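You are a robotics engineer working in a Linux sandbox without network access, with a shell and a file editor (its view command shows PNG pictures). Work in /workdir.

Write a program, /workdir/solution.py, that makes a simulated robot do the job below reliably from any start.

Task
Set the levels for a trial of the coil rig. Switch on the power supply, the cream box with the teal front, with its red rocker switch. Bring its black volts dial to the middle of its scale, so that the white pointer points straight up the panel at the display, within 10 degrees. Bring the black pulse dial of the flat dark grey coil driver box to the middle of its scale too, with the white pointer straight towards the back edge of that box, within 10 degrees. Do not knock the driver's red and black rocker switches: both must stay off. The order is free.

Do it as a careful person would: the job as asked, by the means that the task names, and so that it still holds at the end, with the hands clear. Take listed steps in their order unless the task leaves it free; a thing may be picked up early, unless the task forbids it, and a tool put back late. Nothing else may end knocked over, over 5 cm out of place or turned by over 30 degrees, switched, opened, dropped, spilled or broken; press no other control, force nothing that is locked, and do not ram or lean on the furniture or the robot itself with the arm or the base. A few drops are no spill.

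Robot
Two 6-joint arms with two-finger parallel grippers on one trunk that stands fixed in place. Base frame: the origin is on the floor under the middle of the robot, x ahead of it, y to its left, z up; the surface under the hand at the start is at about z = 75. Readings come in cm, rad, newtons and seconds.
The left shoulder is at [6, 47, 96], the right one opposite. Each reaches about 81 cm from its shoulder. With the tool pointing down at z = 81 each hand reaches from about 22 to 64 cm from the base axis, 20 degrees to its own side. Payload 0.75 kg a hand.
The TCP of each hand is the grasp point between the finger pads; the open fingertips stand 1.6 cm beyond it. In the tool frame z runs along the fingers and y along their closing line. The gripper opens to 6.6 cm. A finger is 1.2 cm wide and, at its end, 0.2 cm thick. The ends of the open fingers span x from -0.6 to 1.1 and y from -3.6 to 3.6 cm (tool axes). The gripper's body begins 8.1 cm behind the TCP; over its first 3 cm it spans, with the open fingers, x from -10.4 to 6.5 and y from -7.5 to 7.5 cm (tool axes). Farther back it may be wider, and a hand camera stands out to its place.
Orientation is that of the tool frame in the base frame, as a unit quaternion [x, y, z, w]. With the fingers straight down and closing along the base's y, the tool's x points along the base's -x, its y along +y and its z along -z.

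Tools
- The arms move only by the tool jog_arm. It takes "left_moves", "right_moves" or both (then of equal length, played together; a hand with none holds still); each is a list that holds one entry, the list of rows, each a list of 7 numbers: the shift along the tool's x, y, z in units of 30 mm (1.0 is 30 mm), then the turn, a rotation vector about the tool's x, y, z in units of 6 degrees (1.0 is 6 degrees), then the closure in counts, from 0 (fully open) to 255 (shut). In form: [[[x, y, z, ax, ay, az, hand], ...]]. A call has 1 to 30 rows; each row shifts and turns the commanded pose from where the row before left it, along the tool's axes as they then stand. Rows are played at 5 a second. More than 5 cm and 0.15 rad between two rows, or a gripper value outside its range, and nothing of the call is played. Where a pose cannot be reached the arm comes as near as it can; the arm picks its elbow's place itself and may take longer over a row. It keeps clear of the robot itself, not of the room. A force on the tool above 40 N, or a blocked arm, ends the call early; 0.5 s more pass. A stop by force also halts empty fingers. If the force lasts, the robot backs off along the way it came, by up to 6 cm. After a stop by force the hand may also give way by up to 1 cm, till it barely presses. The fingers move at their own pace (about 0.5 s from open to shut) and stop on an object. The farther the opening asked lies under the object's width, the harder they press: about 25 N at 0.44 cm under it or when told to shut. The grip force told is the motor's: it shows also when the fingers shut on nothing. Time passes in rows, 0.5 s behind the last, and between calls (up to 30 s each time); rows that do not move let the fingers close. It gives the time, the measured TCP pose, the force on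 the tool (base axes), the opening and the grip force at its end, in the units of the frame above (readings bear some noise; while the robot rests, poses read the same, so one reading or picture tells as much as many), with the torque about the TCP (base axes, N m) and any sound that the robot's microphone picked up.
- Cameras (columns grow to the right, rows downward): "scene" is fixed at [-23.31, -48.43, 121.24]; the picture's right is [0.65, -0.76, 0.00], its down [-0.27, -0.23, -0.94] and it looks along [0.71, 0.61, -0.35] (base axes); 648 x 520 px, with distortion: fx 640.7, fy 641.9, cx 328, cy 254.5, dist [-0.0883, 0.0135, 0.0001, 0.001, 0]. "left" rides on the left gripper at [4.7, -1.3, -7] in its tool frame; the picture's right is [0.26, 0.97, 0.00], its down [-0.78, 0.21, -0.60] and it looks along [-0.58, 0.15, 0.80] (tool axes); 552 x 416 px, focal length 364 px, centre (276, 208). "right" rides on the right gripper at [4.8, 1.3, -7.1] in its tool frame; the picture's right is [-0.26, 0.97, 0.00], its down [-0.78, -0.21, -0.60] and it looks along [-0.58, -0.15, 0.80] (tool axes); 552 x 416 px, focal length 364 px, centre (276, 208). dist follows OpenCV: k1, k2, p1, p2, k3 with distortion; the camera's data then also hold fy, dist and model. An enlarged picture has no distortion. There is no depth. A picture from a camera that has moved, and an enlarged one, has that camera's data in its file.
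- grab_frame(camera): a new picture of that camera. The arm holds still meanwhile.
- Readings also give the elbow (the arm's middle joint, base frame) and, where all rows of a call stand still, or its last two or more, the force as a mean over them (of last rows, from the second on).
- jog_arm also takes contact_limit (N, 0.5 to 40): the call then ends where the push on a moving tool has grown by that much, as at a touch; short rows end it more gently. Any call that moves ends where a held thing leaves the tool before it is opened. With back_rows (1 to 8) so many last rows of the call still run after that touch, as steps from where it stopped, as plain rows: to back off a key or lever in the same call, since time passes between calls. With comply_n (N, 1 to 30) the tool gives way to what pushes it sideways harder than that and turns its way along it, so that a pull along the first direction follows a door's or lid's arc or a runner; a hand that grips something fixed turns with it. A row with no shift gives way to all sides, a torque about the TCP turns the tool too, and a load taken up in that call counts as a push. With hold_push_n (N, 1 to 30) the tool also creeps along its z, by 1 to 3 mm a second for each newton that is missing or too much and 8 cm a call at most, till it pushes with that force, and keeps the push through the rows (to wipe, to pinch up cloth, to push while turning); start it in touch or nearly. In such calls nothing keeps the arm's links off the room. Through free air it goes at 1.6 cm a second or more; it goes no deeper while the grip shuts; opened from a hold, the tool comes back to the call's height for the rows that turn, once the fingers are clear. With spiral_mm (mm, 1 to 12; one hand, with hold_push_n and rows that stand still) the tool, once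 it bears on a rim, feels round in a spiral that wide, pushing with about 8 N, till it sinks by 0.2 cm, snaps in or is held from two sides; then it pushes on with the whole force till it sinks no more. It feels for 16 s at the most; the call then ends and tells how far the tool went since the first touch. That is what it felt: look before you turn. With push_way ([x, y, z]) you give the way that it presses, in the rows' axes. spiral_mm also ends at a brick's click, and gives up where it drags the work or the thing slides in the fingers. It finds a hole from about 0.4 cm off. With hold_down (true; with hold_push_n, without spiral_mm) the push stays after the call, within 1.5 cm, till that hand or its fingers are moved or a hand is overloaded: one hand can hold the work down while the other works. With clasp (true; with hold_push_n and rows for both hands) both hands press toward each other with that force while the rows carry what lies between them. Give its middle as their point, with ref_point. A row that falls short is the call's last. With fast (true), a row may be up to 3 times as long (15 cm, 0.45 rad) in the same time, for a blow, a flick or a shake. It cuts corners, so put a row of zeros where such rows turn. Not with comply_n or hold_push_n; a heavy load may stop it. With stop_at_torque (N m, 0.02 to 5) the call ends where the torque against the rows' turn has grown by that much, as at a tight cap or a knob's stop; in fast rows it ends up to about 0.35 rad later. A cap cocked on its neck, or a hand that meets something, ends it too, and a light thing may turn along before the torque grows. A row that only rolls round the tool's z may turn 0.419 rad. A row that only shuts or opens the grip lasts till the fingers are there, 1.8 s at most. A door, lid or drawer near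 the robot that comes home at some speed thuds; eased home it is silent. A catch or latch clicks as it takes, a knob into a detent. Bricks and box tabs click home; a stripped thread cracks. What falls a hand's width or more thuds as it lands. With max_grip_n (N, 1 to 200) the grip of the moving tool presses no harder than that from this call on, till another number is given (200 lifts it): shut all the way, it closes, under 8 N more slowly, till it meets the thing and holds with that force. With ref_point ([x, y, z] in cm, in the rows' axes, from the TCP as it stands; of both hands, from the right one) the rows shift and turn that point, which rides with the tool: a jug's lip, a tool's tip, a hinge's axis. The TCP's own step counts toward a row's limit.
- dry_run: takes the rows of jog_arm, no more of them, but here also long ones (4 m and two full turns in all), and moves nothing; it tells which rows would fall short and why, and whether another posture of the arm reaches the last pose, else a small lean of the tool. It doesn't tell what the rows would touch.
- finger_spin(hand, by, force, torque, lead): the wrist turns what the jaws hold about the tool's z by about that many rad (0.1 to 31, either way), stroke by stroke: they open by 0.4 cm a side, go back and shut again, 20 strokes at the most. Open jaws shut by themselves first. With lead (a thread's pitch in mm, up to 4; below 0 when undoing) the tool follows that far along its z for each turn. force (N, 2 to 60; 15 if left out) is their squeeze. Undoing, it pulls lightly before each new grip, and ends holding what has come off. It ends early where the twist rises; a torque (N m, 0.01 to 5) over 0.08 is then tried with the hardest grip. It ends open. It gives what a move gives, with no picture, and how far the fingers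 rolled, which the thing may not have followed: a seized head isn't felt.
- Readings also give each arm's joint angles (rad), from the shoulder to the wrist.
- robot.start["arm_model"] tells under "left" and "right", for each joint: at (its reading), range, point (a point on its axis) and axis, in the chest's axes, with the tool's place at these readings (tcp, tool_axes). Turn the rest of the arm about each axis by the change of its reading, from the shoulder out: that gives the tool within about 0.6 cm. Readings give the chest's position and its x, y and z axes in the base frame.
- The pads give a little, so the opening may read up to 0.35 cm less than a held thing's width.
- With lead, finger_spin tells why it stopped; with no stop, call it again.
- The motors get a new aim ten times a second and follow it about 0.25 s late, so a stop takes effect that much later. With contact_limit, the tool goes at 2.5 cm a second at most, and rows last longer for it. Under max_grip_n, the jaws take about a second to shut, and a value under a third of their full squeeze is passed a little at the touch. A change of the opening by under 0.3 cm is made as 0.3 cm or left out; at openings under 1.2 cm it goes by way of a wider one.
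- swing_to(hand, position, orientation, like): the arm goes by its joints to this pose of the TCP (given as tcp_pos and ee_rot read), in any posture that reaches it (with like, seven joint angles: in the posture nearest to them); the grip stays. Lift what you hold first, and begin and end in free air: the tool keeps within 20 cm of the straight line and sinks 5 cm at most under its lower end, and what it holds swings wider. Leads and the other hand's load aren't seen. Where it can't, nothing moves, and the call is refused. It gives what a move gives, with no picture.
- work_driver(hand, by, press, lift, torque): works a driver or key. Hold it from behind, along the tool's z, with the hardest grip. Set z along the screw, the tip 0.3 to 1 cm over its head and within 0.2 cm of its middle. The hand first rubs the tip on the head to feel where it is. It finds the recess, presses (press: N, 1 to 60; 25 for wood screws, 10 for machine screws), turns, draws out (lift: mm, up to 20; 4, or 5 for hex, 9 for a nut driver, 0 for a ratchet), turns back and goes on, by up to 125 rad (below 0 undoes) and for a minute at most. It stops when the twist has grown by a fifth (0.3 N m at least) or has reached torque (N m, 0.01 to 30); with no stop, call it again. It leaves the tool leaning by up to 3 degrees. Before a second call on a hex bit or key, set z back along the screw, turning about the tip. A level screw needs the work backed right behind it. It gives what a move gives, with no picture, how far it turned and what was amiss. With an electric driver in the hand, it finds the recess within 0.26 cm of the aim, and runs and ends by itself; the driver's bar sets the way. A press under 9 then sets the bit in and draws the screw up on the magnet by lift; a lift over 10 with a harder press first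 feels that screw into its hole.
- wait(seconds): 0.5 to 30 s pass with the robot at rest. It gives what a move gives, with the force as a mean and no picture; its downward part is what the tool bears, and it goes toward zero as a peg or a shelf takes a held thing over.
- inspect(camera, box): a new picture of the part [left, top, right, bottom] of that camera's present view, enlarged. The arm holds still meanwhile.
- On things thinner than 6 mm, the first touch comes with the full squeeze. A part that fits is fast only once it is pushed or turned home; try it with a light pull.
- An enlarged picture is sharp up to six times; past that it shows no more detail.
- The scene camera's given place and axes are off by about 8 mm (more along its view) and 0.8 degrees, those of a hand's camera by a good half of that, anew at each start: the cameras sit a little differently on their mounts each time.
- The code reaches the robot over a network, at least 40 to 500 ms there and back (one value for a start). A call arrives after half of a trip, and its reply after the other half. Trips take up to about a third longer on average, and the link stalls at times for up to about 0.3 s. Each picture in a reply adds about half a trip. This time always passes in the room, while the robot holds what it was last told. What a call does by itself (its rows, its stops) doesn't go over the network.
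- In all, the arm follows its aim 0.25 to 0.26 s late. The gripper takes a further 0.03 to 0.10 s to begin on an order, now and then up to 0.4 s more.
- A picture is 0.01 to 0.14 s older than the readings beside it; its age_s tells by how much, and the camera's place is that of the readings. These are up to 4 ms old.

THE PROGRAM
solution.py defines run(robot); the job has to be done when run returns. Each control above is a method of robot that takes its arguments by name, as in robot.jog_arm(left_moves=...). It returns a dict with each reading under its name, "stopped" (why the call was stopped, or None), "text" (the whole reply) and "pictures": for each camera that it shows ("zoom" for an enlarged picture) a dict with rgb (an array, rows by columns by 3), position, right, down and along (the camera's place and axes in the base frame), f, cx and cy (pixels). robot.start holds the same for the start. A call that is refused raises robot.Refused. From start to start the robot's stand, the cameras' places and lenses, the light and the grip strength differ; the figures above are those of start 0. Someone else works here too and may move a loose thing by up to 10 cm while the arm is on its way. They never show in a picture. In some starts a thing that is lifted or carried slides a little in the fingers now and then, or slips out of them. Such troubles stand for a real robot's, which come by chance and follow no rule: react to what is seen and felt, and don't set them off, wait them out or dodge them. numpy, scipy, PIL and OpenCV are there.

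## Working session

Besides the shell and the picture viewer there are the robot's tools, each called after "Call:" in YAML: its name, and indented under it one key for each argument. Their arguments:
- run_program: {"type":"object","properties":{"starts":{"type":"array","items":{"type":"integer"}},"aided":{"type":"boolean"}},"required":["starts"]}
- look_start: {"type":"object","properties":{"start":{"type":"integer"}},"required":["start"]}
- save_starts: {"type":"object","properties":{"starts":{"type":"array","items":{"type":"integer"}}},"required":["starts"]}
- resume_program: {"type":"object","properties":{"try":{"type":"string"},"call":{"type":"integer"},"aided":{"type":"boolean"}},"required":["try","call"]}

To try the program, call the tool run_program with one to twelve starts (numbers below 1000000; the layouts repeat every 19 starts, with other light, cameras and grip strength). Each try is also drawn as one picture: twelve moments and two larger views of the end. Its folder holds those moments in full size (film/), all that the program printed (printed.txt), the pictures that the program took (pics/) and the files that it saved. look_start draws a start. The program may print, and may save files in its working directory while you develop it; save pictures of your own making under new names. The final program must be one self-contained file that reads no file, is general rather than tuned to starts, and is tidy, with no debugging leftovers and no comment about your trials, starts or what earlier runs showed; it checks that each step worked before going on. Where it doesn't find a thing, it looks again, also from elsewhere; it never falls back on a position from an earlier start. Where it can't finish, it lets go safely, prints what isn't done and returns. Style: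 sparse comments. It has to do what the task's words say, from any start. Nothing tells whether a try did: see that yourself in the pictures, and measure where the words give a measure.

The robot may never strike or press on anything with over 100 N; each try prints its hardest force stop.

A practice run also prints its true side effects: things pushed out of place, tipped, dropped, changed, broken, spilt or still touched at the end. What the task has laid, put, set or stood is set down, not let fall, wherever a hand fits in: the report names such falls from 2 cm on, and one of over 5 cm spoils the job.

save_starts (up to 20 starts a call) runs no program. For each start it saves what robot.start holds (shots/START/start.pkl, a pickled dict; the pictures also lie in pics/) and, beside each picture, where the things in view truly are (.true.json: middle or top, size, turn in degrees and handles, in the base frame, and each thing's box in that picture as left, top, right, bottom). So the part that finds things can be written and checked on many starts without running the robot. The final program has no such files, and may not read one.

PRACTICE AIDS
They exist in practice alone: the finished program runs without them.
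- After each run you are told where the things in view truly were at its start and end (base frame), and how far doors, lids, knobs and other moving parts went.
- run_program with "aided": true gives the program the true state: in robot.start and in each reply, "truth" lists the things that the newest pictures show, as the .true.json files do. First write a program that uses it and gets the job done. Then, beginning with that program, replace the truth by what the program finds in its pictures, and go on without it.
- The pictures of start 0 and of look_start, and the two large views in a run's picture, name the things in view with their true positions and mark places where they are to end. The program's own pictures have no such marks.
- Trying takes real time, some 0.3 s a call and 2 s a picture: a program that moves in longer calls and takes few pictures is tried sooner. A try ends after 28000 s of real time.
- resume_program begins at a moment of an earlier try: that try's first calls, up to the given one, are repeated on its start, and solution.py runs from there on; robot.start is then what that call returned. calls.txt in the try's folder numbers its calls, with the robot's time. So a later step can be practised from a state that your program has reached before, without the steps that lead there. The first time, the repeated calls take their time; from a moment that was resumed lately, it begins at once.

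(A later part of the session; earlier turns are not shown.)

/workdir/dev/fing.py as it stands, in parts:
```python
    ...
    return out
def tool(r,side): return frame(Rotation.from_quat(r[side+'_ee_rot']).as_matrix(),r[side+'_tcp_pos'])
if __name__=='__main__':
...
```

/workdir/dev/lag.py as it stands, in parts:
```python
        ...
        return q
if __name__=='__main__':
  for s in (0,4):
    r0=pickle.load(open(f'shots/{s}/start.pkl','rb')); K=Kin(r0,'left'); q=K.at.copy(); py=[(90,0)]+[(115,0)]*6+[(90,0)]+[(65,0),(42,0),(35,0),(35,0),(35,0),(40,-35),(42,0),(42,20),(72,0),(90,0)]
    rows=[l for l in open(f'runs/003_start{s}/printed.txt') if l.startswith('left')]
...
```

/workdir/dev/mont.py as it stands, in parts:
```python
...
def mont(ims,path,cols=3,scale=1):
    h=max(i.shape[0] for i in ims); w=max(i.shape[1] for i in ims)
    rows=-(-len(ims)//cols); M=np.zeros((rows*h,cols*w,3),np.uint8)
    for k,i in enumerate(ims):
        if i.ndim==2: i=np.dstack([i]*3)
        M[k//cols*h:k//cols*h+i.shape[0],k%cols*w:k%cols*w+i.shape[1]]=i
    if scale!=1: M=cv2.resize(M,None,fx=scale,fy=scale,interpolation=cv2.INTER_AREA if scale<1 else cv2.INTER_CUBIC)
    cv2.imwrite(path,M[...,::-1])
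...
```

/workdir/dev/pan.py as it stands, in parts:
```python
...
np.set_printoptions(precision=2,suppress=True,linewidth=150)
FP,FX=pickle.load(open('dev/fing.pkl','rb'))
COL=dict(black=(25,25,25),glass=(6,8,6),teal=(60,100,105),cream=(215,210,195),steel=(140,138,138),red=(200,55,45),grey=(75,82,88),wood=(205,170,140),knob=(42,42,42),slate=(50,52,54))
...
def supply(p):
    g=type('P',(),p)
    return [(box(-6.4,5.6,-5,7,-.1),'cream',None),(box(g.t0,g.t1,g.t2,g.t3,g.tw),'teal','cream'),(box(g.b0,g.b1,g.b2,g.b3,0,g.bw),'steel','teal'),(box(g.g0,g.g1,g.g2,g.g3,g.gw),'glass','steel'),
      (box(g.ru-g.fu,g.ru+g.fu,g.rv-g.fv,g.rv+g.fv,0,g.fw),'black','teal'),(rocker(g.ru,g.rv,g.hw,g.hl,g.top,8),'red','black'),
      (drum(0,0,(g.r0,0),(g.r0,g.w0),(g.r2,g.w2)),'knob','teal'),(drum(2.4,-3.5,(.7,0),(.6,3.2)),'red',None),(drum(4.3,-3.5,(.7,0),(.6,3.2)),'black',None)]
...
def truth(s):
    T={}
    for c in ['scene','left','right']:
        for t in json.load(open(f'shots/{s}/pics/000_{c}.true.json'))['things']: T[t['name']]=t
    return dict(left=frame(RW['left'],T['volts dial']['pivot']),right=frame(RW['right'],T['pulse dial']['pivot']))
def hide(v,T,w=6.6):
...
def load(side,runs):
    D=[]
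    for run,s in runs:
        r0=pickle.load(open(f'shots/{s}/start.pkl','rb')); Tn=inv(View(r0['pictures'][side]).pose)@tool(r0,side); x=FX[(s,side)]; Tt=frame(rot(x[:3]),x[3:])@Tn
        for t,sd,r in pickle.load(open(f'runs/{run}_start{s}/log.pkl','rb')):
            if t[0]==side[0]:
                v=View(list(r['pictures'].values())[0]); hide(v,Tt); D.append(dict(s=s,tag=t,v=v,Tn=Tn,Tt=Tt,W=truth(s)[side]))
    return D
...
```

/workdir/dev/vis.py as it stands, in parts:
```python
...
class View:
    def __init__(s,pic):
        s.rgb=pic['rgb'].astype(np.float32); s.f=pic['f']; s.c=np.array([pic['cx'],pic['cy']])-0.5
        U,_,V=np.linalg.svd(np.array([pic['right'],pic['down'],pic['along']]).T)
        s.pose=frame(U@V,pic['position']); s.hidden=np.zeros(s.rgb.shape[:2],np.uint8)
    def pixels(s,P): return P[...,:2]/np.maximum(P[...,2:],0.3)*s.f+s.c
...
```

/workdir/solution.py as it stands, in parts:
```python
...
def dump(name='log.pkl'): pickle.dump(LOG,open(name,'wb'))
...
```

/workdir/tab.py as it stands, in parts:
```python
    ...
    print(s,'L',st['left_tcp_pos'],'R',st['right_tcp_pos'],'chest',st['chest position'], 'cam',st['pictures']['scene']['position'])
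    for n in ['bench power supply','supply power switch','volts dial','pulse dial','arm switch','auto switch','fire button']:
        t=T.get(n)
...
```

```bash
cd /workdir; cat > dev/p1.py <<'E'
"""Set the coil rig's pulse and volts dials to mid-scale and switch on its supply.

Each box is located by fitting a model of its panel to a hand camera's picture, and
each camera is referred to the fingertips that it sees. Lengths are in cm. A panel's
frame has its origin under the dial: u to the right, v up the lettering, w out of it.
"""
from collections import namedtuple

import cv2
import numpy as np
from numpy.linalg import inv, norm
from scipy.ndimage import gaussian_filter1d
from scipy.spatial.transform import Rotation


class Trouble(Exception):
    """A step did not work."""


# ---------------------------------------------------------------- geometry

def rot(vector):
    return Rotation.from_rotvec(vector).as_matrix()


def frame(axes=np.eye(3), origin=(0, 0, 0)):
    pose = np.eye(4)
    pose[:3, :3], pose[:3, 3] = axes, origin
    return pose


def shift(*offset):
    return frame(origin=offset)


def turn(axis, degrees):
    return frame(Rotation.from_euler(axis, degrees, degrees=True).as_matrix())


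def apply(pose, points):
    return np.asarray(points) @ pose[:3, :3].T + pose[:3, 3]


def gap(a, b):
    """Shift and rotation vector that lead from pose a to pose b."""
    return np.r_[b[:3, 3] - a[:3, 3], Rotation.from_matrix(b[:3, :3] @ a[:3, :3].T).as_rotvec()]


def moved(pose, by):
    return frame(rot(by[3:]) @ pose[:3, :3], pose[:3, 3] + by[:3])


def blend(a, b, share):
    return moved(a, gap(a, b) * share)


# ---------------------------------------------------------------- shapes of the things

# A convex solid. Its outline is fitted if the colour around it is given. Later parts hide earlier ones.
Part = namedtuple("Part", "corners colour around", defaults=[None])
Device = namedtuple("Device", "name parts upright rocker lean stroke search_pitch search_z")

BLACK, GLASS, KNOB, SLATE = (25, 25, 25), (6, 8, 6), (42, 42, 42), (50, 52, 54)
GREY, STEEL, CREAM, BENCH = (75, 82, 88), (140, 138, 138), (215, 210, 195), (205, 170, 140)
TEAL, RED = (60, 100, 105), (200, 55, 45)
KNOB_HEIGHT = 1.75
ROCKER_OFF, ROCKER_ON = 8, -8
FINGERTIP = np.array([0.25, 0.0, 1.8])


def slab(u0, u1, v0, v1, *heights):
    return np.array([(u, v, w) for w in heights for u in (u0, u1) for v in (v0, v1)], float)


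def drum(u, v, *rings):
    a = np.linspace(0, 2 * np.pi, 32, endpoint=False)
    return np.vstack([np.c_[u + r * np.cos(a), v + r * np.sin(a), np.full(32, w)] for r, w in rings])


def rocker(u, v, tilt=ROCKER_OFF):
    top = apply(shift(u, v, 0.2) @ turn("x", tilt), slab(-0.67, 0.67, -1.22, 1.22, 0.62))
    return np.vstack([top, top * [1, 1, 0] + [0, 0, 0.2]])


def rocker_rim(u, v):
    return slab(u - 1.01, u + 1.01, v - 1.56, v + 1.56, 0, 0.08)


def knob():
    return drum(0, 0, (1.39, 0), (1.39, 0.2), (1.11, KNOB_HEIGHT))


def fingers(opening, length):
    """The last so many cm of both fingers, in the tool frame."""
    def section(side, back):
        return [(x, side * (opening / 2 + y), FINGERTIP[2] - back)
                for x in (0.74 + 0.2 * back, -0.255 - 0.356 * back)
                for y in (0.098 * back, 0.18 + 0.441 * back)]
    return [Part(np.array(section(s, 0) + section(s, length)), BLACK, BENCH) for s in (-1, 1)]


SUPPLY = Device(
    name="power supply",
    parts=[
        Part(slab(-6.4, 5.6, -5.0, 7.0, -0.1), CREAM),
        Part(slab(-6.09, 5.29, -4.78, 6.69, 0), TEAL, CREAM),
        Part(slab(-5.1, 4.3, 2.79, 5.61, 0, 0.15), STEEL, TEAL),
        Part(slab(-4.85, 4.05, 3.05, 5.36, 0.11), GLASS, STEEL),
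        Part(rocker_rim(-4.5, -2.5), BLACK, TEAL),
        Part(rocker(-4.5, -2.5), RED),
        Part(knob(), KNOB, TEAL),
        Part(drum(2.4, -3.5, (0.7, 0), (0.6, 3.2)), RED),
        Part(drum(4.3, -3.5, (0.7, 0), (0.6, 3.2)), BLACK),
    ],
    upright=frame(np.array([[0, 0, -1], [-1, 0, 0], [0, 1, 0]])),
    rocker=(-4.5, -2.5, 0.8), lean=35, stroke=(-22, 30), search_pitch=60, search_z=96)

DRIVER = Device(
    name="coil driver",
    parts=[
        Part(np.vstack([slab(-14, 4, -4.6, 8.6, -4.5), slab(-14, 4, -4, 8.6, 0)]), BENCH),
        Part(np.vstack([slab(-12.68, 2.68, -3.08, 7.28, 0), slab(-12.68, 2.68, -3.4, 7.6, -0.32, -3.93),
                        slab(-13, 3, -3.08, 7.28, -0.32, -3.93)]), GREY, BENCH),
        Part(slab(-9.33, -1.08, 4.38, 7.13, 0, 0.12), STEEL, GREY),
        Part(slab(-9.09, -1.33, 4.53, 6.86, 0.12), SLATE, STEEL),
        Part(slab(-8.8, -1.6, 4.78, 6.66, 0.03), GLASS, SLATE),
        Part(rocker_rim(-11.2, -0.9), BLACK, GREY),
        Part(rocker(-11.2, -0.9), RED),
        Part(rocker_rim(-7.8, -0.9), BLACK, GREY),
        Part(rocker(-7.8, -0.9), SLATE),
        Part(knob(), KNOB, GREY),
        Part(drum(1.0, 5.7, (0.94, 0), (0.94, 0.6), (0.77, 3.2)), KNOB, GREY),
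        Part(drum(-11.4, 5.9, (0.75, 0), (0.6, 4.2)), BLACK),
    ],
    upright=frame(np.array([[0, 1, 0], [-1, 0, 0], [0, 0, 1]])),
    rocker=(-11.2, -0.9, 0.8), lean=0, stroke=(-35, 35), search_pitch=90, search_z=102)


# ---------------------------------------------------------------- seeing

def camera_pose(picture):
    axes = np.array([picture["right"], picture["down"], picture["along"]]).T
    return frame(Rotation.from_matrix(axes).as_matrix(), picture["position"])


def hull(points):
    return cv2.convexHull(np.round(points).astype(np.int32))


class View:
    """One picture. The poses in its methods are those of a thing in the camera's frame."""

    def __init__(self, picture):
        self.rgb = picture["rgb"].astype(np.float32)
        self.focal = picture["f"]
        self.centre = np.array([picture["cx"], picture["cy"]]) - 0.5
        self.hidden = np.zeros(self.rgb.shape[:2], np.uint8)

    def pixels(self, points):
        return points[..., :2] / np.maximum(points[..., 2:], 0.3) * self.focal + self.centre

    def sample(self, image, at, outside=0):
        grid = at.reshape(-1, at.shape[-2], 2).astype(np.float32)
        values = cv2.remap(image, grid, None, cv2.INTER_LINEAR, borderValue=outside)
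        return values.reshape(at.shape[:-1] + image.shape[2:])

    def visible(self, at):
        return self.sample(self.hidden, at, 255) == 0

    def hide(self, parts, pose):
        for part in parts:
            cv2.fillConvexPoly(self.hidden, hull(self.pixels(apply(pose, part.corners))), 255)
        self.hidden = cv2.dilate(self.hidden, np.ones((5, 5)))

    def likeness(self, parts, poses, blur):
        """Correlation of the picture with the parts' colours, for poses near one another."""
        eye = inv(poses[len(poses) // 2])[:3, 3]
        flat = [eye[:2] + (p.corners[:, :2] - eye[:2]) * eye[2] / np.maximum(eye[2] - p.corners[:, 2:], 2)
                for p in parts]
        low, high = np.maximum(flat[0].min(0), -20), np.minimum(flat[0].max(0), 20)
        cell, fine = 0.35, 7
        cols, rows = np.maximum((high - low) / cell, 2).astype(int)
        canvas = np.zeros((rows * fine, cols * fine, 4), np.float32)
        for part, corners in zip(parts, flat):
            cv2.fillConvexPoly(canvas, hull((corners - low) * fine / cell - 0.5), (*part.colour, 1))
        canvas = cv2.resize(canvas, (cols, rows), interpolation=cv2.INTER_AREA)
        v, u = np.nonzero(canvas[..., 3] > 0.99)
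        if len(u) < 100:
            return np.zeros(len(poses))
        points = np.c_[(np.c_[u, v] + 0.5) * cell + low, np.zeros(len(u))].astype(np.float32)
        poses = np.float32(poses)
        at = self.pixels(points @ poses[:, :3, :3].transpose(0, 2, 1) + poses[:, None, :3, 3])
        weight = np.float32(self.visible(at))[:, None]
        count = weight.sum(2, keepdims=True) + 1e-3
        seen = self.sample(np.sqrt(cv2.GaussianBlur(self.rgb, (0, 0), blur)), at)
        model = np.sqrt(canvas[v, u, :3])

        def covariance(a, b):
            return (weight @ (a * b) - (weight @ a) * (weight @ b) / count).sum((1, 2))
        spread = np.sqrt(np.abs(covariance(seen, seen) * covariance(model, model)) + 1)
        return covariance(seen, model) / spread * (count.ravel() > 0.2 * len(u))

    def climb(self, parts, pose, cm, degrees, rng):
        """Cross-entropy search round a rough pose for the greatest likeness."""
        mean, spread = np.zeros(6), np.diag(np.repeat([cm, np.radians(degrees)], 3) ** 2)
        for blur in [0.3] * 5 + [0.12] * 7:
            tries = rng.multivariate_normal(mean, spread, 160)
            tries[80] = mean
            poses = np.tile(pose, (len(tries), 1, 1))
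            poses[:, :3, :3] = rot(tries[:, 3:]) @ pose[:3, :3]
            poses[:, :3, 3] += tries[:, :3]
            score = self.likeness(parts, poses, max(1.0, blur * self.focal / norm(pose[:3, 3])))
            best = tries[np.argsort(score)[-20:]]
            mean, spread = best.mean(0), 0.7 * np.cov(best.T) + 0.3 * spread
        return moved(pose, mean)

    def outlines(self, parts, pose, spacing=4):
        """Visible points of the parts' outlines, their normals in the picture and the colour step there."""
        cover, found = self.hidden.copy(), []
        for part in reversed(parts):
            at = self.pixels(apply(pose, part.corners))
            if part.around is not None:
                ring = cv2.convexHull(at.astype(np.float32), returnPoints=False).ravel()
                sides = at[np.roll(ring, -1)] - at[ring]
                lengths = norm(sides, axis=1) + 1e-6
                ends = np.cumsum(lengths)
                along = np.linspace(0, ends[-1], int(np.clip(ends[-1] / spacing, 4, 2000)), endpoint=False)
                k = np.searchsorted(ends, along)
                rest = ((ends[k] - along) / lengths[k])[:, None]
                points = part.corners[ring[k]] * rest + part.corners[np.roll(ring, -1)[k]] * (1 - rest)
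                normals = sides[k][:, ::-1] * [1, -1] / lengths[k, None]
                spots = self.pixels(apply(pose, points))
                clear = sum(self.sample(cover, spots + d * normals, 255) > 0 for d in (-2, 2)) == 0
                step = np.subtract(part.around, part.colour)
                found.append(np.c_[points, normals, np.tile(step / norm(step), (len(k), 1))][clear])
            cv2.fillConvexPoly(cover, hull(at), 255)
        return np.split(np.vstack(found), [3, 5], axis=1)

    def edges(self, spots, normals, steps, reach):
        """Offset along each normal, and strength, of the edge with the expected colour step."""
        offsets = np.arange(-reach - 3, reach + 3.1, 0.5)
        at = spots[:, None] + offsets[:, None] * normals[:, None]
        across = (normals[:, ::-1] * [1, -1])[:, None]
        colours = sum(self.sample(self.rgb, at + d * across) for d in (-1.5, 0, 1.5)) / 3
        slope = 2 * gaussian_filter1d((colours * steps[:, None]).sum(2), 1.6, order=1, mode="nearest")
        usable = (gaussian_filter1d(1.0 - self.visible(at), 2) < 0.03) & (np.abs(offsets) <= reach)
        peaks = slope * (usable & (slope > 0) & (slope > np.roll(slope, 1, 1)) & (slope >= np.roll(slope, -1, 1)))
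        k = np.clip(np.argmax(peaks * np.exp(-(offsets / reach) ** 2), 1), 1, len(offsets) - 2)
        i = np.arange(len(k))
        a, b, c = slope[i, k - 1], slope[i, k], slope[i, k + 1]
        return offsets[k] + np.clip(0.25 * (a - c) / np.minimum(a - 2 * b + c, -1e-6), -1, 1), peaks[i, k]

    def fit(self, parts, pose, reaches=(8, 6, 4, 3, 2), cm=3.0, degrees=12.0):
        """Snap the outlines to the picture's edges. Gives the pose and the share of them that match."""
        first, prior = pose, np.repeat([cm, np.radians(degrees)], 3) ** -2.0 * 4
        for reach in reaches:
            points, normals, steps = self.outlines(parts, pose)
            if len(points) < 60:
                return pose, 0.0
            spots = self.pixels(apply(pose, points))
            offsets, strength = self.edges(spots, normals, steps, reach)
            goal = (spots * normals).sum(1) + offsets
            for _ in range(5):
                p = apply(pose, points)
                miss = goal - (self.pixels(p) * normals).sum(1)
                pull = np.c_[normals, -(normals * p[:, :2]).sum(1) / p[:, 2]] * self.focal / p[:, 2:]
                jac = np.c_[pull, np.cross(p - pose[:3, 3], pull)]
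                weight = (strength > 1.5) * np.minimum(strength / 8, 1) / (1 + (miss / max(reach / 4, 0.6)) ** 2)
                pose = moved(pose, np.linalg.solve((jac.T * weight) @ jac + np.diag(prior),
                                                   (jac.T * weight) @ miss - prior * gap(first, pose)))
        return pose, np.mean((strength > 1.5) & (np.abs(miss) < 1.2))

    def guesses(self, device, base):
        """Likely poses of a device that has its red rocker in view; base is the base frame's pose."""
        r, g, b = cv2.GaussianBlur(self.rgb, (0, 0), 1).transpose(2, 0, 1)
        red = np.uint8((r > 1.55 * g) & (r > 1.55 * b) & (r > 60) & (self.hidden == 0))
        _, _, stats, centres = cv2.connectedComponentsWithStats(cv2.morphologyEx(red, cv2.MORPH_OPEN, np.ones((4, 4))))
        ranked = []
        for k in np.argsort(-stats[1:, cv2.CC_STAT_AREA])[:8] + 1:
            ray = np.r_[(centres[k] - self.centre) / self.focal, 1]
            for yaw in range(-45, 46, 15):
                axes = (base @ turn("z", yaw) @ device.upright)[:3, :3]
                if axes[:, 2] @ ray > -0.25:
                    continue
                poses = [frame(axes, ray * depth) @ turn("z", roll) @ shift(*np.negative(device.rocker))
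                         for depth in np.geomspace(12, 60, 21) for roll in (-5, 0, 5)]
                score = self.likeness(device.parts, poses, 3.0)
                ranked.append((score.max(), poses[score.argmax()]))
        return [pose for score, pose in sorted(ranked, key=lambda x: -x[0])[:3] if score > 0.3]

    def pointer(self, pose):
        """The white pointer's angle, clockwise from the panel's v, or None if it is not plain to see."""
        angles = np.radians(np.arange(-180, 180, 0.5))
        out = np.c_[np.sin(angles), np.cos(angles), 0 * angles][:, None, None]
        side = np.c_[np.cos(angles), -np.sin(angles), 0 * angles][:, None, None]
        points = out * np.linspace(0.2, 0.9, 12)[:, None] + side * np.arange(-0.4, 0.41, 0.02)[:, None, None]
        at = self.pixels(apply(pose, points + [0, 0, KNOB_HEIGHT]))
        grey = self.sample(self.rgb.min(2), at)
        ridge = grey[:, 10:-10] - np.maximum(grey[:, :-20], grey[:, 20:])
        score = np.sqrt(np.maximum(ridge, 0)).mean(2)
        k, j = np.unravel_index(score.argmax(), score.shape)
        if score[k, j] < 6 or not self.visible(at[k, j + 10]).all():
            return None
        stripe = grey[k, j:j + 21]
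        stripe = np.maximum(stripe - (stripe.max(0) + stripe.min(0)) / 2, 0)
        middle = np.arange(21) @ stripe / (stripe.sum(0) + 1e-6) * 0.02
        return np.degrees(angles[k] + np.polyfit(np.linspace(0.2, 0.9, 12), middle, 1)[0])
E
cat > dev/t1.py <<'E'
import sys,pickle,json,time; sys.path.insert(0,'dev')
from p1 import *; from mont import mont
np.set_printoptions(precision=2,suppress=True,linewidth=170)
def tool(r,side): return frame(Rotation.from_quat(r[side+'_ee_rot']).as_matrix(),r[side+'_tcp_pos'])
def truth(s):
    T={}
    for c in ['scene','left','right']:
        for t in json.load(open(f'shots/{s}/pics/000_{c}.true.json'))['things']: T[t['name']]=t
    return dict(left=shift(*T['volts dial']['pivot'])@SUPPLY.upright,right=shift(*T['pulse dial']['pivot'])@DRIVER.upright)
def draw(v,parts,T):
    im=v.rgb.astype(np.uint8).copy(); P,n,st=v.outlines(parts,T)
    if len(P):
        x=v.pixels(apply(T,P)); o,s=v.edges(x,n,st,2)
        for q,a,b in zip(x,o,s): cv2.circle(im,tuple(np.round(q).astype(int).tolist()),1,(0,255,0) if b>1.5 and abs(a)<1.2 else (255,0,255),0)
    return im
def calib(r,side):
    v=View(r['pictures'][side]); Tn=inv(camera_pose(r['pictures'][side]))@tool(r,side)
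    T,q=v.fit(fingers(r[side+'_width'],3.5),Tn,(30,24,16,10,6,4,3,2),.5,.5); return Tn,T,q
if __name__=='__main__':
  FP,FX=pickle.load(open('dev/fing.pkl','rb')); rng=np.random.default_rng(0)
  for s in range(19):
    r=pickle.load(open(f'shots/{s}/start.pkl','rb')); o=''
    for side,dev in (('left',SUPPLY),('right',DRIVER)):
        Tn,T,q=calib(r,side); x=FX[(s,side)]; ref=frame(rot(x[:3]),x[3:])@Tn@shift(0,0,-.2)
        v=View(r['pictures'][side]); v.hide(fingers(6.6,6.4),T); base=T@inv(tool(r,side)); t0=time.time(); best=(None,0)
        for g in v.guesses(dev,base):
            c=v.fit(dev.parts,v.climb(dev.parts,g,1,4,rng))
            if c[1]>best[1]: best=c
            if c[1]>.8: break
        o+=f' | fing q{q:.2f} {norm(apply(T,FINGERTIP)-apply(ref,FINGERTIP)):.2f}'
        if best[0] is not None: o+=f' q{best[1]:.2f} off {norm((inv(base)@best[0])[:3,3]-truth(s)[side][:3,3]):.1f} ptr {v.pointer(best[0]) or 999:.0f} {time.time()-t0:.1f}s'
    print(s,o)
E
export OMP_NUM_THREADS=1 OPENBLAS_NUM_THREADS=1; time python3 dev/t1.py
```

```text
0  | fing q0.54 0.03 q0.95 off 1.4 ptr -102 2.4s | fing q0.69 0.00 q0.89 off 2.6 ptr -60 2.0s
1  | fing q0.76 0.01 q0.99 off 1.0 ptr 999 0.8s | fing q0.75 0.00 q0.92 off 1.9 ptr -56 2.4s
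2  | fing q0.73 0.01 q0.95 off 1.6 ptr -98 1.3s | fing q0.70 0.00 q0.90 off 1.0 ptr -60 2.5s
3  | fing q0.60 0.01 q0.90 off 1.0 ptr 999 1.4s | fing q0.74 0.00 q0.90 off 1.6 ptr -60 2.2s
4  | fing q0.64 0.01 q1.00 off 1.8 ptr -102 1.3s | fing q0.65 0.01 q0.91 off 0.7 ptr -58 1.9s
5  | fing q0.73 0.02 q0.97 off 1.3 ptr 999 1.1s | fing q0.67 0.02 q0.93 off 0.9 ptr -60 2.3s
6  | fing q0.65 0.00 q0.85 off 1.6 ptr 999 0.9s | fing q0.73 1.17 q0.89 off 0.8 ptr -60 2.2s
7  | fing q0.64 0.03 q1.00 off 1.2 ptr -102 0.9s | fing q0.75 0.02 q0.93 off 3.3 ptr -62 1.3s
8  | fing q0.72 0.01 q0.95 off 1.9 ptr -101 0.9s | fing q0.62 0.00 q0.95 off 0.5 ptr -60 1.7s
9  | fing q0.59 0.01 q0.93 off 1.2 ptr 999 1.3s | fing q0.61 0.00 q0.85 off 1.0 ptr -60 1.8s
10  | fing q0.77 0.00 q0.49 off 18.1 ptr 999 0.9s | fing q0.69 0.00 q0.95 off 1.6 ptr -60 1.2s
11  | fing q0.76 0.00 q0.95 off 1.7 ptr -101 0.9s | fing q0.78 0.00 q0.91 off 1.6 ptr -61 1.7s
12  | fing q0.64 0.00 | fing q0.64 0.01 q0.85 off 1.7 ptr -60 1.5s
13  | fing q0.44 0.09 q1.00 off 1.5 ptr 999 1.0s | fing q0.75 0.00 q0.92 off 2.2 ptr -57 1.5s
14  | fing q0.65 0.01 q0.44 off 19.8 ptr 999 1.4s | fing q0.66 0.01 q0.91 off 0.9 ptr -60 2.2s
15  | fing q0.21 0.22 q1.00 off 2.8 ptr 999 0.9s | fing q0.66 0.00 q0.88 off 0.8 ptr -61 2.2s
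16  | fing q0.65 0.00 q0.38 off 13.3 ptr 999 1.3s | fing q0.70 0.00 q0.91 off 2.8 ptr -59 1.7s
17  | fing q0.74 1.07 q0.83 off 2.9 ptr 999 0.9s | fing q0.64 0.01 q0.92 off 1.6 ptr -60 2.3s
18  | fing q0.67 0.00 q0.99 off 1.0 ptr 999 0.8s | fing q0.65 0.01 q0.89 off 1.2 ptr -59 1.1s
real	1m1.154s
user	1m0.643s
sys	0m5.265s
```

```bash
cd /workdir; python3 - <<'E'
s=open('dev/p1.py').read()
a=s.index('def fingers('); b=s.index('SUPPLY = Device')
s=s[:a]+'''def fingers(opening):
    """Both fingers in the tool frame: straight-edged ends, and roots that only hide things."""
    def section(side, back):
        return [(x, side * (opening / 2 + y), FINGERTIP[2] - back)
                for x in (0.74 + 0.2 * back, -0.255 - 0.356 * back)
                for y in (0.098 * back, 0.18 + 0.441 * back)]
    return [Part(np.array(section(side, near) + section(side, far)), BLACK, around)
            for near, far, around in ((0, 3.5, BENCH), (3.3, 6.4, None)) for side in (-1, 1)]


'''+s[b:]
open('dev/p1.py','w').write(s)
s=open('dev/t1.py').read().replace("'_width'],3.5)","'_width'])").replace("fingers(6.6,6.4)","fingers(6.6)"); open('dev/t1.py','w').write(s)
E
cat > dev/t2.py <<'E'
from t1 import *
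FP,FX=pickle.load(open('dev/fing.pkl','rb')); ims=[]; o=[]
for s in range(19):
    r=pickle.load(open(f'shots/{s}/start.pkl','rb'))
    for side in ('left','right'):
        Tn,T,q=calib(r,side); x=FX[(s,side)]; ref=frame(rot(x[:3]),x[3:])@Tn@shift(0,0,-.2); d=norm(apply(T,FINGERTIP)-apply(ref,FINGERTIP)); o.append(f'{q:.2f}')
        if d>.05 or q<.6: print(s,side,q,d,gap(Tn,T)[:3],gap(Tn,ref)[:3]); ims.append(draw(View(r['pictures'][side]),fingers(6.6),T))
print(*o); mont(ims[:4],'pics/a.png',2)
E
python3 dev/t2.py
```

```text
3 left 0.5294117647058824 0.008313192017912207 [ 0.05  0.05 -0.09] [ 0.05  0.06 -0.1 ]
6 right 0.9195402298850575 1.1741234757083943 [-0.21 -0.37 -1.11] [ 0.48  0.46 -0.65]
15 left 0.2847682119205298 0.2969240919329882 [ 0.02 -0.06  0.08] [-0.06  0.2  -0.06]
17 left 0.9415204678362573 1.0683000848305126 [-0.06  0.09 -0.73] [ 0.22 -0.04  0.29]
0.78 0.89 1.00 1.00 0.94 0.90 0.53 0.99 0.96 1.00 0.95 0.89 0.90 0.92 0.91 1.00 0.92 0.99 0.85 0.93 0.96 1.00 0.94 1.00 0.75 0.94 0.95 1.00 0.99 1.00 0.28 1.00 0.97 0.95 0.94 0.91 0.91 0.96
```

View /workdir/pics/a.png

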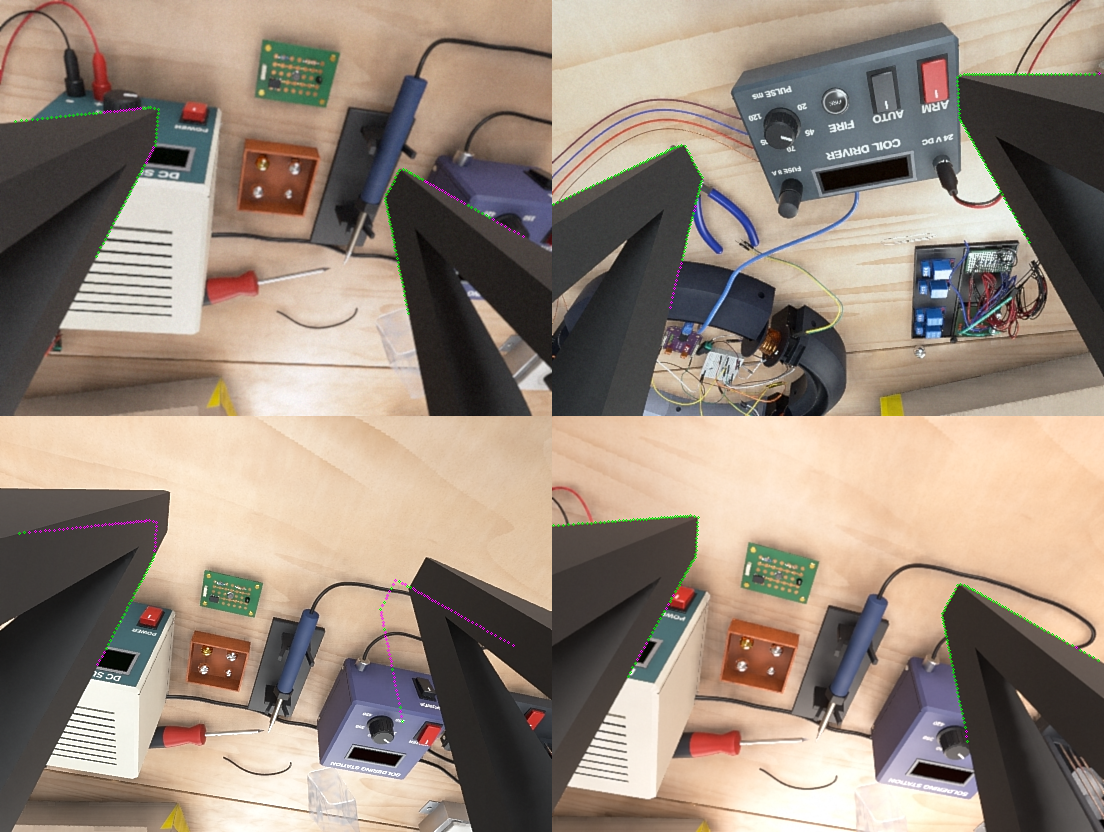

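```bash
cd /workdir; cat > dev/p2.py <<'E'


# ---------------------------------------------------------------- moving

JOINTS = [0, 1, 3, 4, 5, 6]
# How far each joint's aim has to lead it to overcome its friction.
FRICTION_LEAD = np.radians([0.2, 1.0, 0.5, 0.3, 0.25, 0.2])
OPEN, SHUT = 6.6, 0.0
DOWN = turn("y", 180)


def pitched(degrees):
    return turn("y", degrees - 90) @ DOWN


def line(a, b, cm=2.5, degrees=6.0):
    way = gap(a, b)
    count = int(max(norm(way[:3]) / cm, np.degrees(norm(way[3:])) / degrees)) + 1
    return [blend(a, b, (k + 1) / count) for k in range(count)]


class Hand:
    """An arm with its gripper and camera. Its poses are tool poses as the motors read them."""

    def __init__(self, robot, side):
        self.robot, self.side = robot, side
        self.sign = 1 if side == "left" else -1
        self.rng = np.random.default_rng(0)
        self.opening = OPEN
        self.note(robot.start)
        model = robot.start["arm_model"][side]
        chest = frame(np.array(robot.start["chest axes"]).T, robot.start["chest position"])
        self.zero = np.array(model["at"])[JOINTS]
        self.limits = np.array(model["range"])[JOINTS]
        self.pivots = apply(chest, model["point"])[JOINTS]
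        self.axes = np.array(model["axis"])[JOINTS] @ chest[:3, :3].T
        self.zero_pose = self.pose
        self.mount = None
        self.read_mount = inv(camera_pose(robot.start["pictures"][side])) @ self.pose

    def note(self, reply):
        side = self.side
        self.pose = frame(Rotation.from_quat(reply[side + "_ee_rot"]).as_matrix(), reply[side + "_tcp_pos"])
        self.joints = np.array(reply[side + "_joint angles"])[JOINTS]
        self.width = reply[side + "_width"]

    def forward(self, joints):
        chain, axes, pivots = np.eye(4), [], []
        for axis, pivot, angle in zip(self.axes, self.pivots, joints - self.zero):
            axes.append(chain[:3, :3] @ axis)
            pivots.append(apply(chain, pivot))
            chain = chain @ shift(*pivot) @ frame(rot(axis * angle)) @ shift(*-pivot)
        pose = chain @ self.zero_pose
        return pose, np.c_[np.cross(axes, pose[:3, 3] - pivots), axes].T

    def solve(self, path):
        """Joint angles along a path that starts where the arm is."""
        joints, solved = self.joints, []
        for goal in path:
            for _ in range(30):
                pose, jac = self.forward(joints)
                step = np.linalg.lstsq(jac, gap(pose, goal), rcond=None)[0]
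                joints = joints + step / max(1, np.abs(step).max() / 0.2)
                if np.abs(step).max() < 1e-4:
                    break
            else:
                raise Trouble(f"it is out of the {self.side} arm's reach")
            if (joints < self.limits[:, 0]).any() or (joints > self.limits[:, 1]).any():
                raise Trouble(f"it is beyond the {self.side} arm's joint range")
            solved.append(joints)
        return solved

    def play(self, aims, **options):
        """Jog through aims of which the first stands for the present command."""
        closure = float(np.clip(255 * (1 - self.opening / OPEN), 0, 255))
        rows = []
        for a, b in zip(aims, aims[1:]):
            steps = [a] + line(a, b, 4.5, 8.0)
            for c, d in zip(steps, steps[1:]):
                way = gap(np.eye(4), inv(c) @ d)
                rows.append([*(way[:3] / 3).tolist(), *(np.degrees(way[3:]) / 6).tolist(), closure])
        for k in range(0, len(rows), 30):
            reply = self.robot.jog_arm(**{self.side + "_moves": [rows[k:k + 30]]}, **options)
            self.note(reply)
            if reply["stopped"]:
                raise Trouble(f"the {self.side} arm was stopped: {reply['stopped']}")
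        return reply

    def follow(self, path):
        """Go along a path, leading each joint by its friction and easing that off at the end."""
        aims, mark, lead = [self.forward(self.joints)[0]], self.joints, np.zeros(6)
        for joints in self.solve(path):
            going = np.abs(joints - mark) > np.radians(0.08)
            lead = np.where(going, np.sign(joints - mark) * FRICTION_LEAD, lead)
            mark = np.where(going, joints, mark)
            aims.append(self.forward(joints + lead)[0])
        return self.play(aims + [aims[-1], self.forward(joints)[0]])

    def go(self, goal, within=0.6, cm=2.5):
        for _ in range(4):
            self.follow(line(self.pose, goal, cm))
            if norm(gap(self.pose, goal)[:3]) < within:
                return
        if norm(gap(self.pose, goal)[:3]) > within + 0.3:
            raise Trouble(f"the {self.side} hand does not get to its place")

    def set_opening(self, opening):
        self.opening = opening
        self.play([self.pose] * 3)

    def park(self):
        self.go(shift(33, 28 * self.sign, 101) @ DOWN, within=1.5)

    def picture(self):
        return self.robot.grab_frame(camera=self.side)["pictures"][self.side]

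    def calibrate(self):
        """Find where the camera truly sits from the outline of the open fingers."""
        for attempt in range(4):
            if attempt:
                self.go(shift(30, (32 - 6 * attempt) * self.sign, 97) @ pitched(105), within=1.5)
            view = View(self.picture())
            starts = [shift(*self.rng.normal(0, 0.5, 3)) @ self.read_mount for _ in range(16)]
            fits = [view.fit(fingers(self.width), s, (30, 24, 16, 10, 6, 4, 3, 2), 1.0, 0.5) for s in starts]
            mount, match = max(fits, key=lambda fit: fit[1])
            if match > 0.8:
                self.mount = mount
                return
        raise Trouble(f"the {self.side} camera does not show its fingertips")

    def look(self):
        """A new view, and the base frame's pose in it as the motors have it."""
        picture = self.picture()
        view = View(picture)
        view.hide(fingers(self.width), self.mount)
        return view, self.mount @ inv(camera_pose(picture) @ self.read_mount)


# ---------------------------------------------------------------- working a panel

GOOD_MATCH = 0.75
DIAL_TOLERANCE = 3.0
PINCH = np.array([0.25, 0.0, 1.0])
ROUND_KNOB = 4.2


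def facing(lean):
    """Tool axes, in a panel's frame, that point at it and lean down it by so many degrees."""
    return turn("x", -lean) @ frame(np.array([[0, -1, 0], [-1, 0, 0], [0, 0, -1]]))


class Panel:
    """A device's panel as one hand sees it."""

    def __init__(self, hand, device):
        self.hand, self.device = hand, device
        self.pose = self.view = self.in_view = None

    def locate(self):
        """Take a picture and find the panel in it, first where it was and then anywhere."""
        view, base = self.hand.look()
        parts, rng = self.device.parts, self.hand.rng

        def starts():
            if self.pose is not None:
                yield base @ self.pose
                for cm, degrees in ((0.3, 1.5), (0.6, 3), (1, 4)):
                    yield view.climb(parts, base @ self.pose, cm, degrees, rng)
            for guess in view.guesses(self.device, base):
                yield view.climb(parts, guess, 1, 4, rng)

        best, best_match = None, GOOD_MATCH
        for start in starts():
            pose, match = view.fit(parts, start)
            up = (inv(base) @ pose @ inv(self.device.upright))[2, 2]
            if match > best_match and up > 0.95 and view.likeness(parts, pose[None], 2.0)[0] > 0.55:
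                best, best_match = pose, match
            if best_match > 0.88:
                break
        if best is None:
            return False
        self.pose, self.view, self.in_view = inv(base) @ best, view, best
        return True

    def search(self):
        hand, device = self.hand, self.device
        first = 8 if device.lean else 18
        for x, aside, up in ((32, 0, 0), (32, -8, 0), (32, 8, 0), (38, 0, 4), (27, 0, 4), (35, -16, 4), (35, 16, 4)):
            place = shift(x, (first + aside) * hand.sign, device.search_z + up)
            hand.go(place @ pitched(device.search_pitch), within=1.5)
            if self.locate():
                return
        raise Trouble(f"the {device.name} was not found")

    def hover(self, place, within=0.6):
        """Bring the tool to a place given in the panel's frame and see the panel from there."""
        for _ in range(3):
            self.hand.go(self.pose @ place, within)
            if not self.locate():
                break
            off = gap(self.hand.pose, self.pose @ place)
            if norm(off[:3]) < within + 0.4 and norm(off[3:]) < np.radians(3):
                return
        raise Trouble(f"the {self.device.name} was lost from sight")

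    def grip_place(self, roll=0.0, back=0.0):
        lean = np.radians(self.device.lean)
        height = 0.45 + 0.5 * np.sin(lean) + (FINGERTIP[2] - PINCH[2]) * np.cos(lean)
        return turn("z", -roll) @ shift(0, 0, height) @ facing(self.device.lean) @ shift(*-PINCH) @ shift(0, 0, -back)

    def approach(self):
        if self.pose is None:
            self.search()
            self.hover(self.grip_place(back=10), within=1.0)

    def read_dial(self):
        for back in (4.5, 6, 8):
            self.hover(self.grip_place(back=back))
            angle = self.view.pointer(self.in_view)
            if angle is not None:
                return angle
        raise Trouble(f"the pointer on the {self.device.name} cannot be read")

    def twist(self, by):
        """Pinch the knob and turn it clockwise by so many degrees, or as far as one stroke goes."""
        hand = self.hand
        low, high = self.device.stroke
        by = np.clip(by, low - high, high - low)
        begin = -low / (high - low) * -by if by > 0 else high / (high - low) * -by
        end = begin + by
        # The motors' error changes with the posture, so the panel is sighted at both ends of the stroke.
        self.hover(self.grip_place(end, 4.5))
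        at_end = self.pose
        self.hover(self.grip_place(begin, 4.5))
        at_begin = self.pose
        if norm(gap(at_begin, at_end)[:3]) > 2.0:
            return
        hand.opening = ROUND_KNOB
        hand.go(at_begin @ self.grip_place(begin, 2.5), within=0.3, cm=1.0)
        hand.go(at_begin @ self.grip_place(begin), within=0.15, cm=0.8)
        hand.set_opening(SHUT)
        if 1.8 < hand.width < 3.1:
            shares = np.linspace(0, 1, int(abs(by) / 4) + 2)[1:]
            hand.follow([blend(at_begin, at_end, s) @ self.grip_place(begin + by * s) for s in shares])
            self.pose = at_end
        else:
            end = begin
        hand.set_opening(ROUND_KNOB)
        hand.go(self.pose @ self.grip_place(end, 4.5), within=1.0, cm=1.0)
        hand.set_opening(OPEN)

    def centre_dial(self):
        self.approach()
        for _ in range(7):
            angle = self.read_dial()
            if abs(angle) < DIAL_TOLERANCE:
                return
            strokes = np.ceil(abs(angle) / np.ptp(self.device.stroke))
            self.twist(-angle / strokes)
        if abs(self.read_dial()) > 8:
            raise Trouble("the dial does not stay in the middle")

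    def withdraw(self):
        self.hand.go(self.pose @ self.grip_place(back=12), within=1.5)
E
cat > dev/dbg.py <<'E'


import pickle as _pk, sys as _sys
np.set_printoptions(precision=2, suppress=True, linewidth=200)
_F = open('dbg.txt', 'w'); _LOG = []; _S = {'t': 0, 'truth': {}}
def dbg(*a): print(f"{_S['t']:6.1f}", *a, file=_F, flush=True)
class Spy:
    def __init__(s, r): s.r = r; s.start = r.start; s.Refused = r.Refused; s.n = 0
    def __getattr__(s, name):
        def call(**kw):
            o = getattr(s.r, name)(**kw); s.n += 1; _S['t'] = o.get('clock', _S['t']); _S['last'] = o
            for t in o.get('truth') or []: _S['truth'][t['name']] = t
            extra = [l for l in o['text'].split('\n') if not l.startswith(('clock', 'left_', 'right_', 'chest', 'taken', 'left joints allow', 'right joints allow'))]
            if extra and name != 'inspect': dbg('   TEXT', s.n, extra)
            if o.get('pictures'): _LOG.append(dict(n=s.n, pic=list(o['pictures'].values())[0]))
            return o
        return call
def _wrap(cls, name, after):
    f = getattr(cls, name)
    def g(self, *a, **k):
        o = f(self, *a, **k); after(self, o, *a, **k); return o
    setattr(cls, name, g)
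def _fol(h, o, path, **k):
    e = gap(path[-1], h.pose); dbg('  follow', h.robot.n, h.side[0], len(path), path[-1][:3, 3], 'err', e[:3], np.degrees(e[3:]).round(1), 'F', o[h.side + '_contact_force'], 'q', np.degrees(h.joints).round().astype(int))
def _loc(p, ok):
    if not ok: dbg(' LOCATE FAILED', p.hand.robot.n, p.device.name); _LOG[-1].update(dev=p.device.name, ok=False, mount=p.hand.mount, width=p.hand.width, read_mount=p.hand.read_mount, prev=p.pose); return
    _LOG[-1].update(dev=p.device.name, ok=True, T=p.in_view, mount=p.hand.mount, width=p.hand.width, read_mount=p.hand.read_mount, pose=p.pose)
    a = p.view.pointer(p.in_view); tr = _S['truth'].get('volts dial' if p.device.lean else 'pulse dial', {})
    dbg(' locate', p.hand.robot.n, p.pose[:3, 3], np.degrees(gap(p.device.upright, p.pose)[3:]).round(1), 'q %.2f' % p.view.fit(p.device.parts, p.in_view, (2,))[1], 'like %.2f' % p.view.likeness(p.device.parts, p.in_view[None], 2.0)[0], 'ptr', a and round(a, 1), 'true', tr.get('now'), tr.get('pivot'))
_wrap(Hand, 'follow', _fol); _wrap(Panel, 'locate', _loc)
_wrap(Hand, 'set_opening', lambda h, o, w: dbg('  opening', h.robot.n, w, '->', h.width, h.pose[:3, 3], 'F', _S['last'][h.side + '_contact_force']))
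_wrap(Hand, 'calibrate', lambda h, o: dbg('calibrated', h.side, gap(h.read_mount, h.mount)[:3]))
_run = run
def run(robot):
    try: _run(Spy(robot))
    finally: _pk.dump(_LOG, open('log.pkl', 'wb'))
E
cat > dev/e3.py <<'E'


def run(robot):
    left, right = Hand(robot, "left"), Hand(robot, "right")
    right.calibrate()
    d = Panel(right, DRIVER); d.centre_dial(); d.withdraw(); right.park()
    left.calibrate()
    s = Panel(left, SUPPLY); s.centre_dial(); s.withdraw(); left.park()
E
cat dev/p1.py dev/p2.py dev/e3.py dev/dbg.py > solution.py; python3 - <<'E'
import pickle,sys,numpy as np
sys.path.insert(0,'/workdir'); import os; os.chdir('/tmp')
import solution as S
class R:
    def __init__(s,r): s.start=r
    def grab_frame(s,camera): return s.start
G=[]
for s in range(19):
    r=pickle.load(open(f'/workdir/shots/{s}/start.pkl','rb'))
    for side in('left','right'):
        h=S.Hand(R(r),side)
        try: h.calibrate(); G.append(S.apply(S.inv(h.read_mount)@h.mount,S.FINGERTIP)-S.FINGERTIP)
        except Exception as e: print(s,side,'needs another view')
G=np.array(G); print(G.mean(0),G.std(0),np.abs(G).max(0)); print(S.apply(S.facing(35),[[0,0,1],[1,0,0]]))
E
```

```text
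0 left needs another view
3 left needs another view
12 left needs another view
[ 0.09 -0.03  0.03] [0.38 0.25 0.39] [0.99 0.51 0.95]
[[ 0.   -0.57 -0.82]
 [ 0.   -0.82  0.57]]
```

Call:
run_program:
  starts: [2]
  aided: true

```text
start 2: the program ran to its end; ended at 114 s after 69 calls; force stops 0; side effects: none; picture: runs/004_start2/film.png
truly, at the start (base frame, cm): supply power switch middle [51.1, 10.1, 78.0], turned to 8.0 degrees (shut 8.0, open -8.0); volts dial middle [50.6, 5.6, 80.5], turned to -100.0 degrees (shut -120.0, open 120.0); pulse dial middle [49.4, -24.0, 80.5], turned to -60.0 degrees (shut -120.0, open 120.0); arm switch middle [48.5, -12.8, 80.0], turned to 8.0 degrees (shut 8.0, open -8.0); auto switch middle [48.5, -16.2, 80.0], turned to 8.0 degrees (shut 8.0, open -8.0); fire button middle [48.5, -19.7, 79.7], slid to -0.0 (shut 0.0, open 0.2); driver power plug middle [55.3, -12.6, 81.7], turned -90.0 degrees; power lead middle [52.0, -6.1, 78.8]; coil driver middle [51.5, -19.0, 78.1], turned -90.0 degrees; power lead middle [51.8, -5.1, 78.6]; fuse carrier middle [55.1, -25.0, 81.3], turned -90.0 degrees; banana plug middle [49.8, 1.3, 77.0], turned -90.0 degrees; banana plug middle [49.8, 3.2, 77.0], turned -90.0 degrees; bench power supply middle [57.9, 6.0, 81.2], turned -90.0 degrees; sensor circuit board middle [48.0, 17.5, 75.8], turned -90.0 degrees; soldering iron middle [55.4, 25.5, 79.0], turned -90.0 degrees
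truly, at the end (base frame, cm): supply power switch middle [51.1, 10.2, 78.0], turned to 8.0 degrees (shut 8.0, open -8.0); volts dial middle [50.6, 5.7, 80.5], turned to -0.6 degrees (shut -120.0, open 120.0); pulse dial middle [49.4, -24.1, 80.5], turned to -0.1 degrees (shut -120.0, open 120.0); arm switch middle [48.4, -12.9, 80.0], turned to 8.0 degrees (shut 8.0, open -8.0); auto switch middle [48.5, -16.3, 80.0], turned to 8.0 degrees (shut 8.0, open -8.0); fire button middle [48.5, -19.8, 79.7], slid to -0.0 (shut 0.0, open 0.2); soldering iron middle [55.4, 25.5, 79.0], turned -90.0 degrees; fuse carrier middle [55.2, -25.0, 81.3], turned -90.0 degrees; soldering iron cord middle [46.1, 37.5, 75.7]; sensor circuit board middle [48.0, 17.5, 75.8], turned -90.0 degrees; coil driver middle [51.5, -19.1, 78.1], turned -90.0 degrees; driver power plug middle [55.2, -12.6, 81.7], turned -90.0 degrees; soldering iron rest middle [57.5, 25.5, 77.5], turned -90.0 degrees; spare steel ball middle [56.0, 19.0, 75.9], turned -90.0 degrees; soldering station middle [58.4, 37.5, 78.7], turned -90.0 degrees; brass ball middle [56.0, 16.0, 75.9], turned -90.0 degrees
truly, parts that move: supply power switch turns from 8 (shut) to -8 (open) degrees: 8 at the start, 8 to 8 on the way, 8 at the end; volts dial turns from -120 (shut) to 120 (open) degrees: -100 at the start, -100.1 to -0.6 on the way, -0.6 at the end; pulse dial turns from -120 (shut) to 120 (open) degrees: -60 at the start, -60 to -0.1 on the way, -0.1 at the end; arm switch turns from 8 (shut) to -8 (open) degrees: 8 at the start, 8 to 8 on the way, 8 at the end; auto switch turns from 8 (shut) to -8 (open) degrees: 8 at the start, 8 to 8 on the way, 8 at the end; fire button slides from 0 (shut) to 2 (open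) mm: -0 at the start, -0 to -0 on the way, -0 at the end; pliers handle turns from 0 (shut) to 30 (open) degrees: 0 at the start, 0 to 0 on the way, 0 at the end
```

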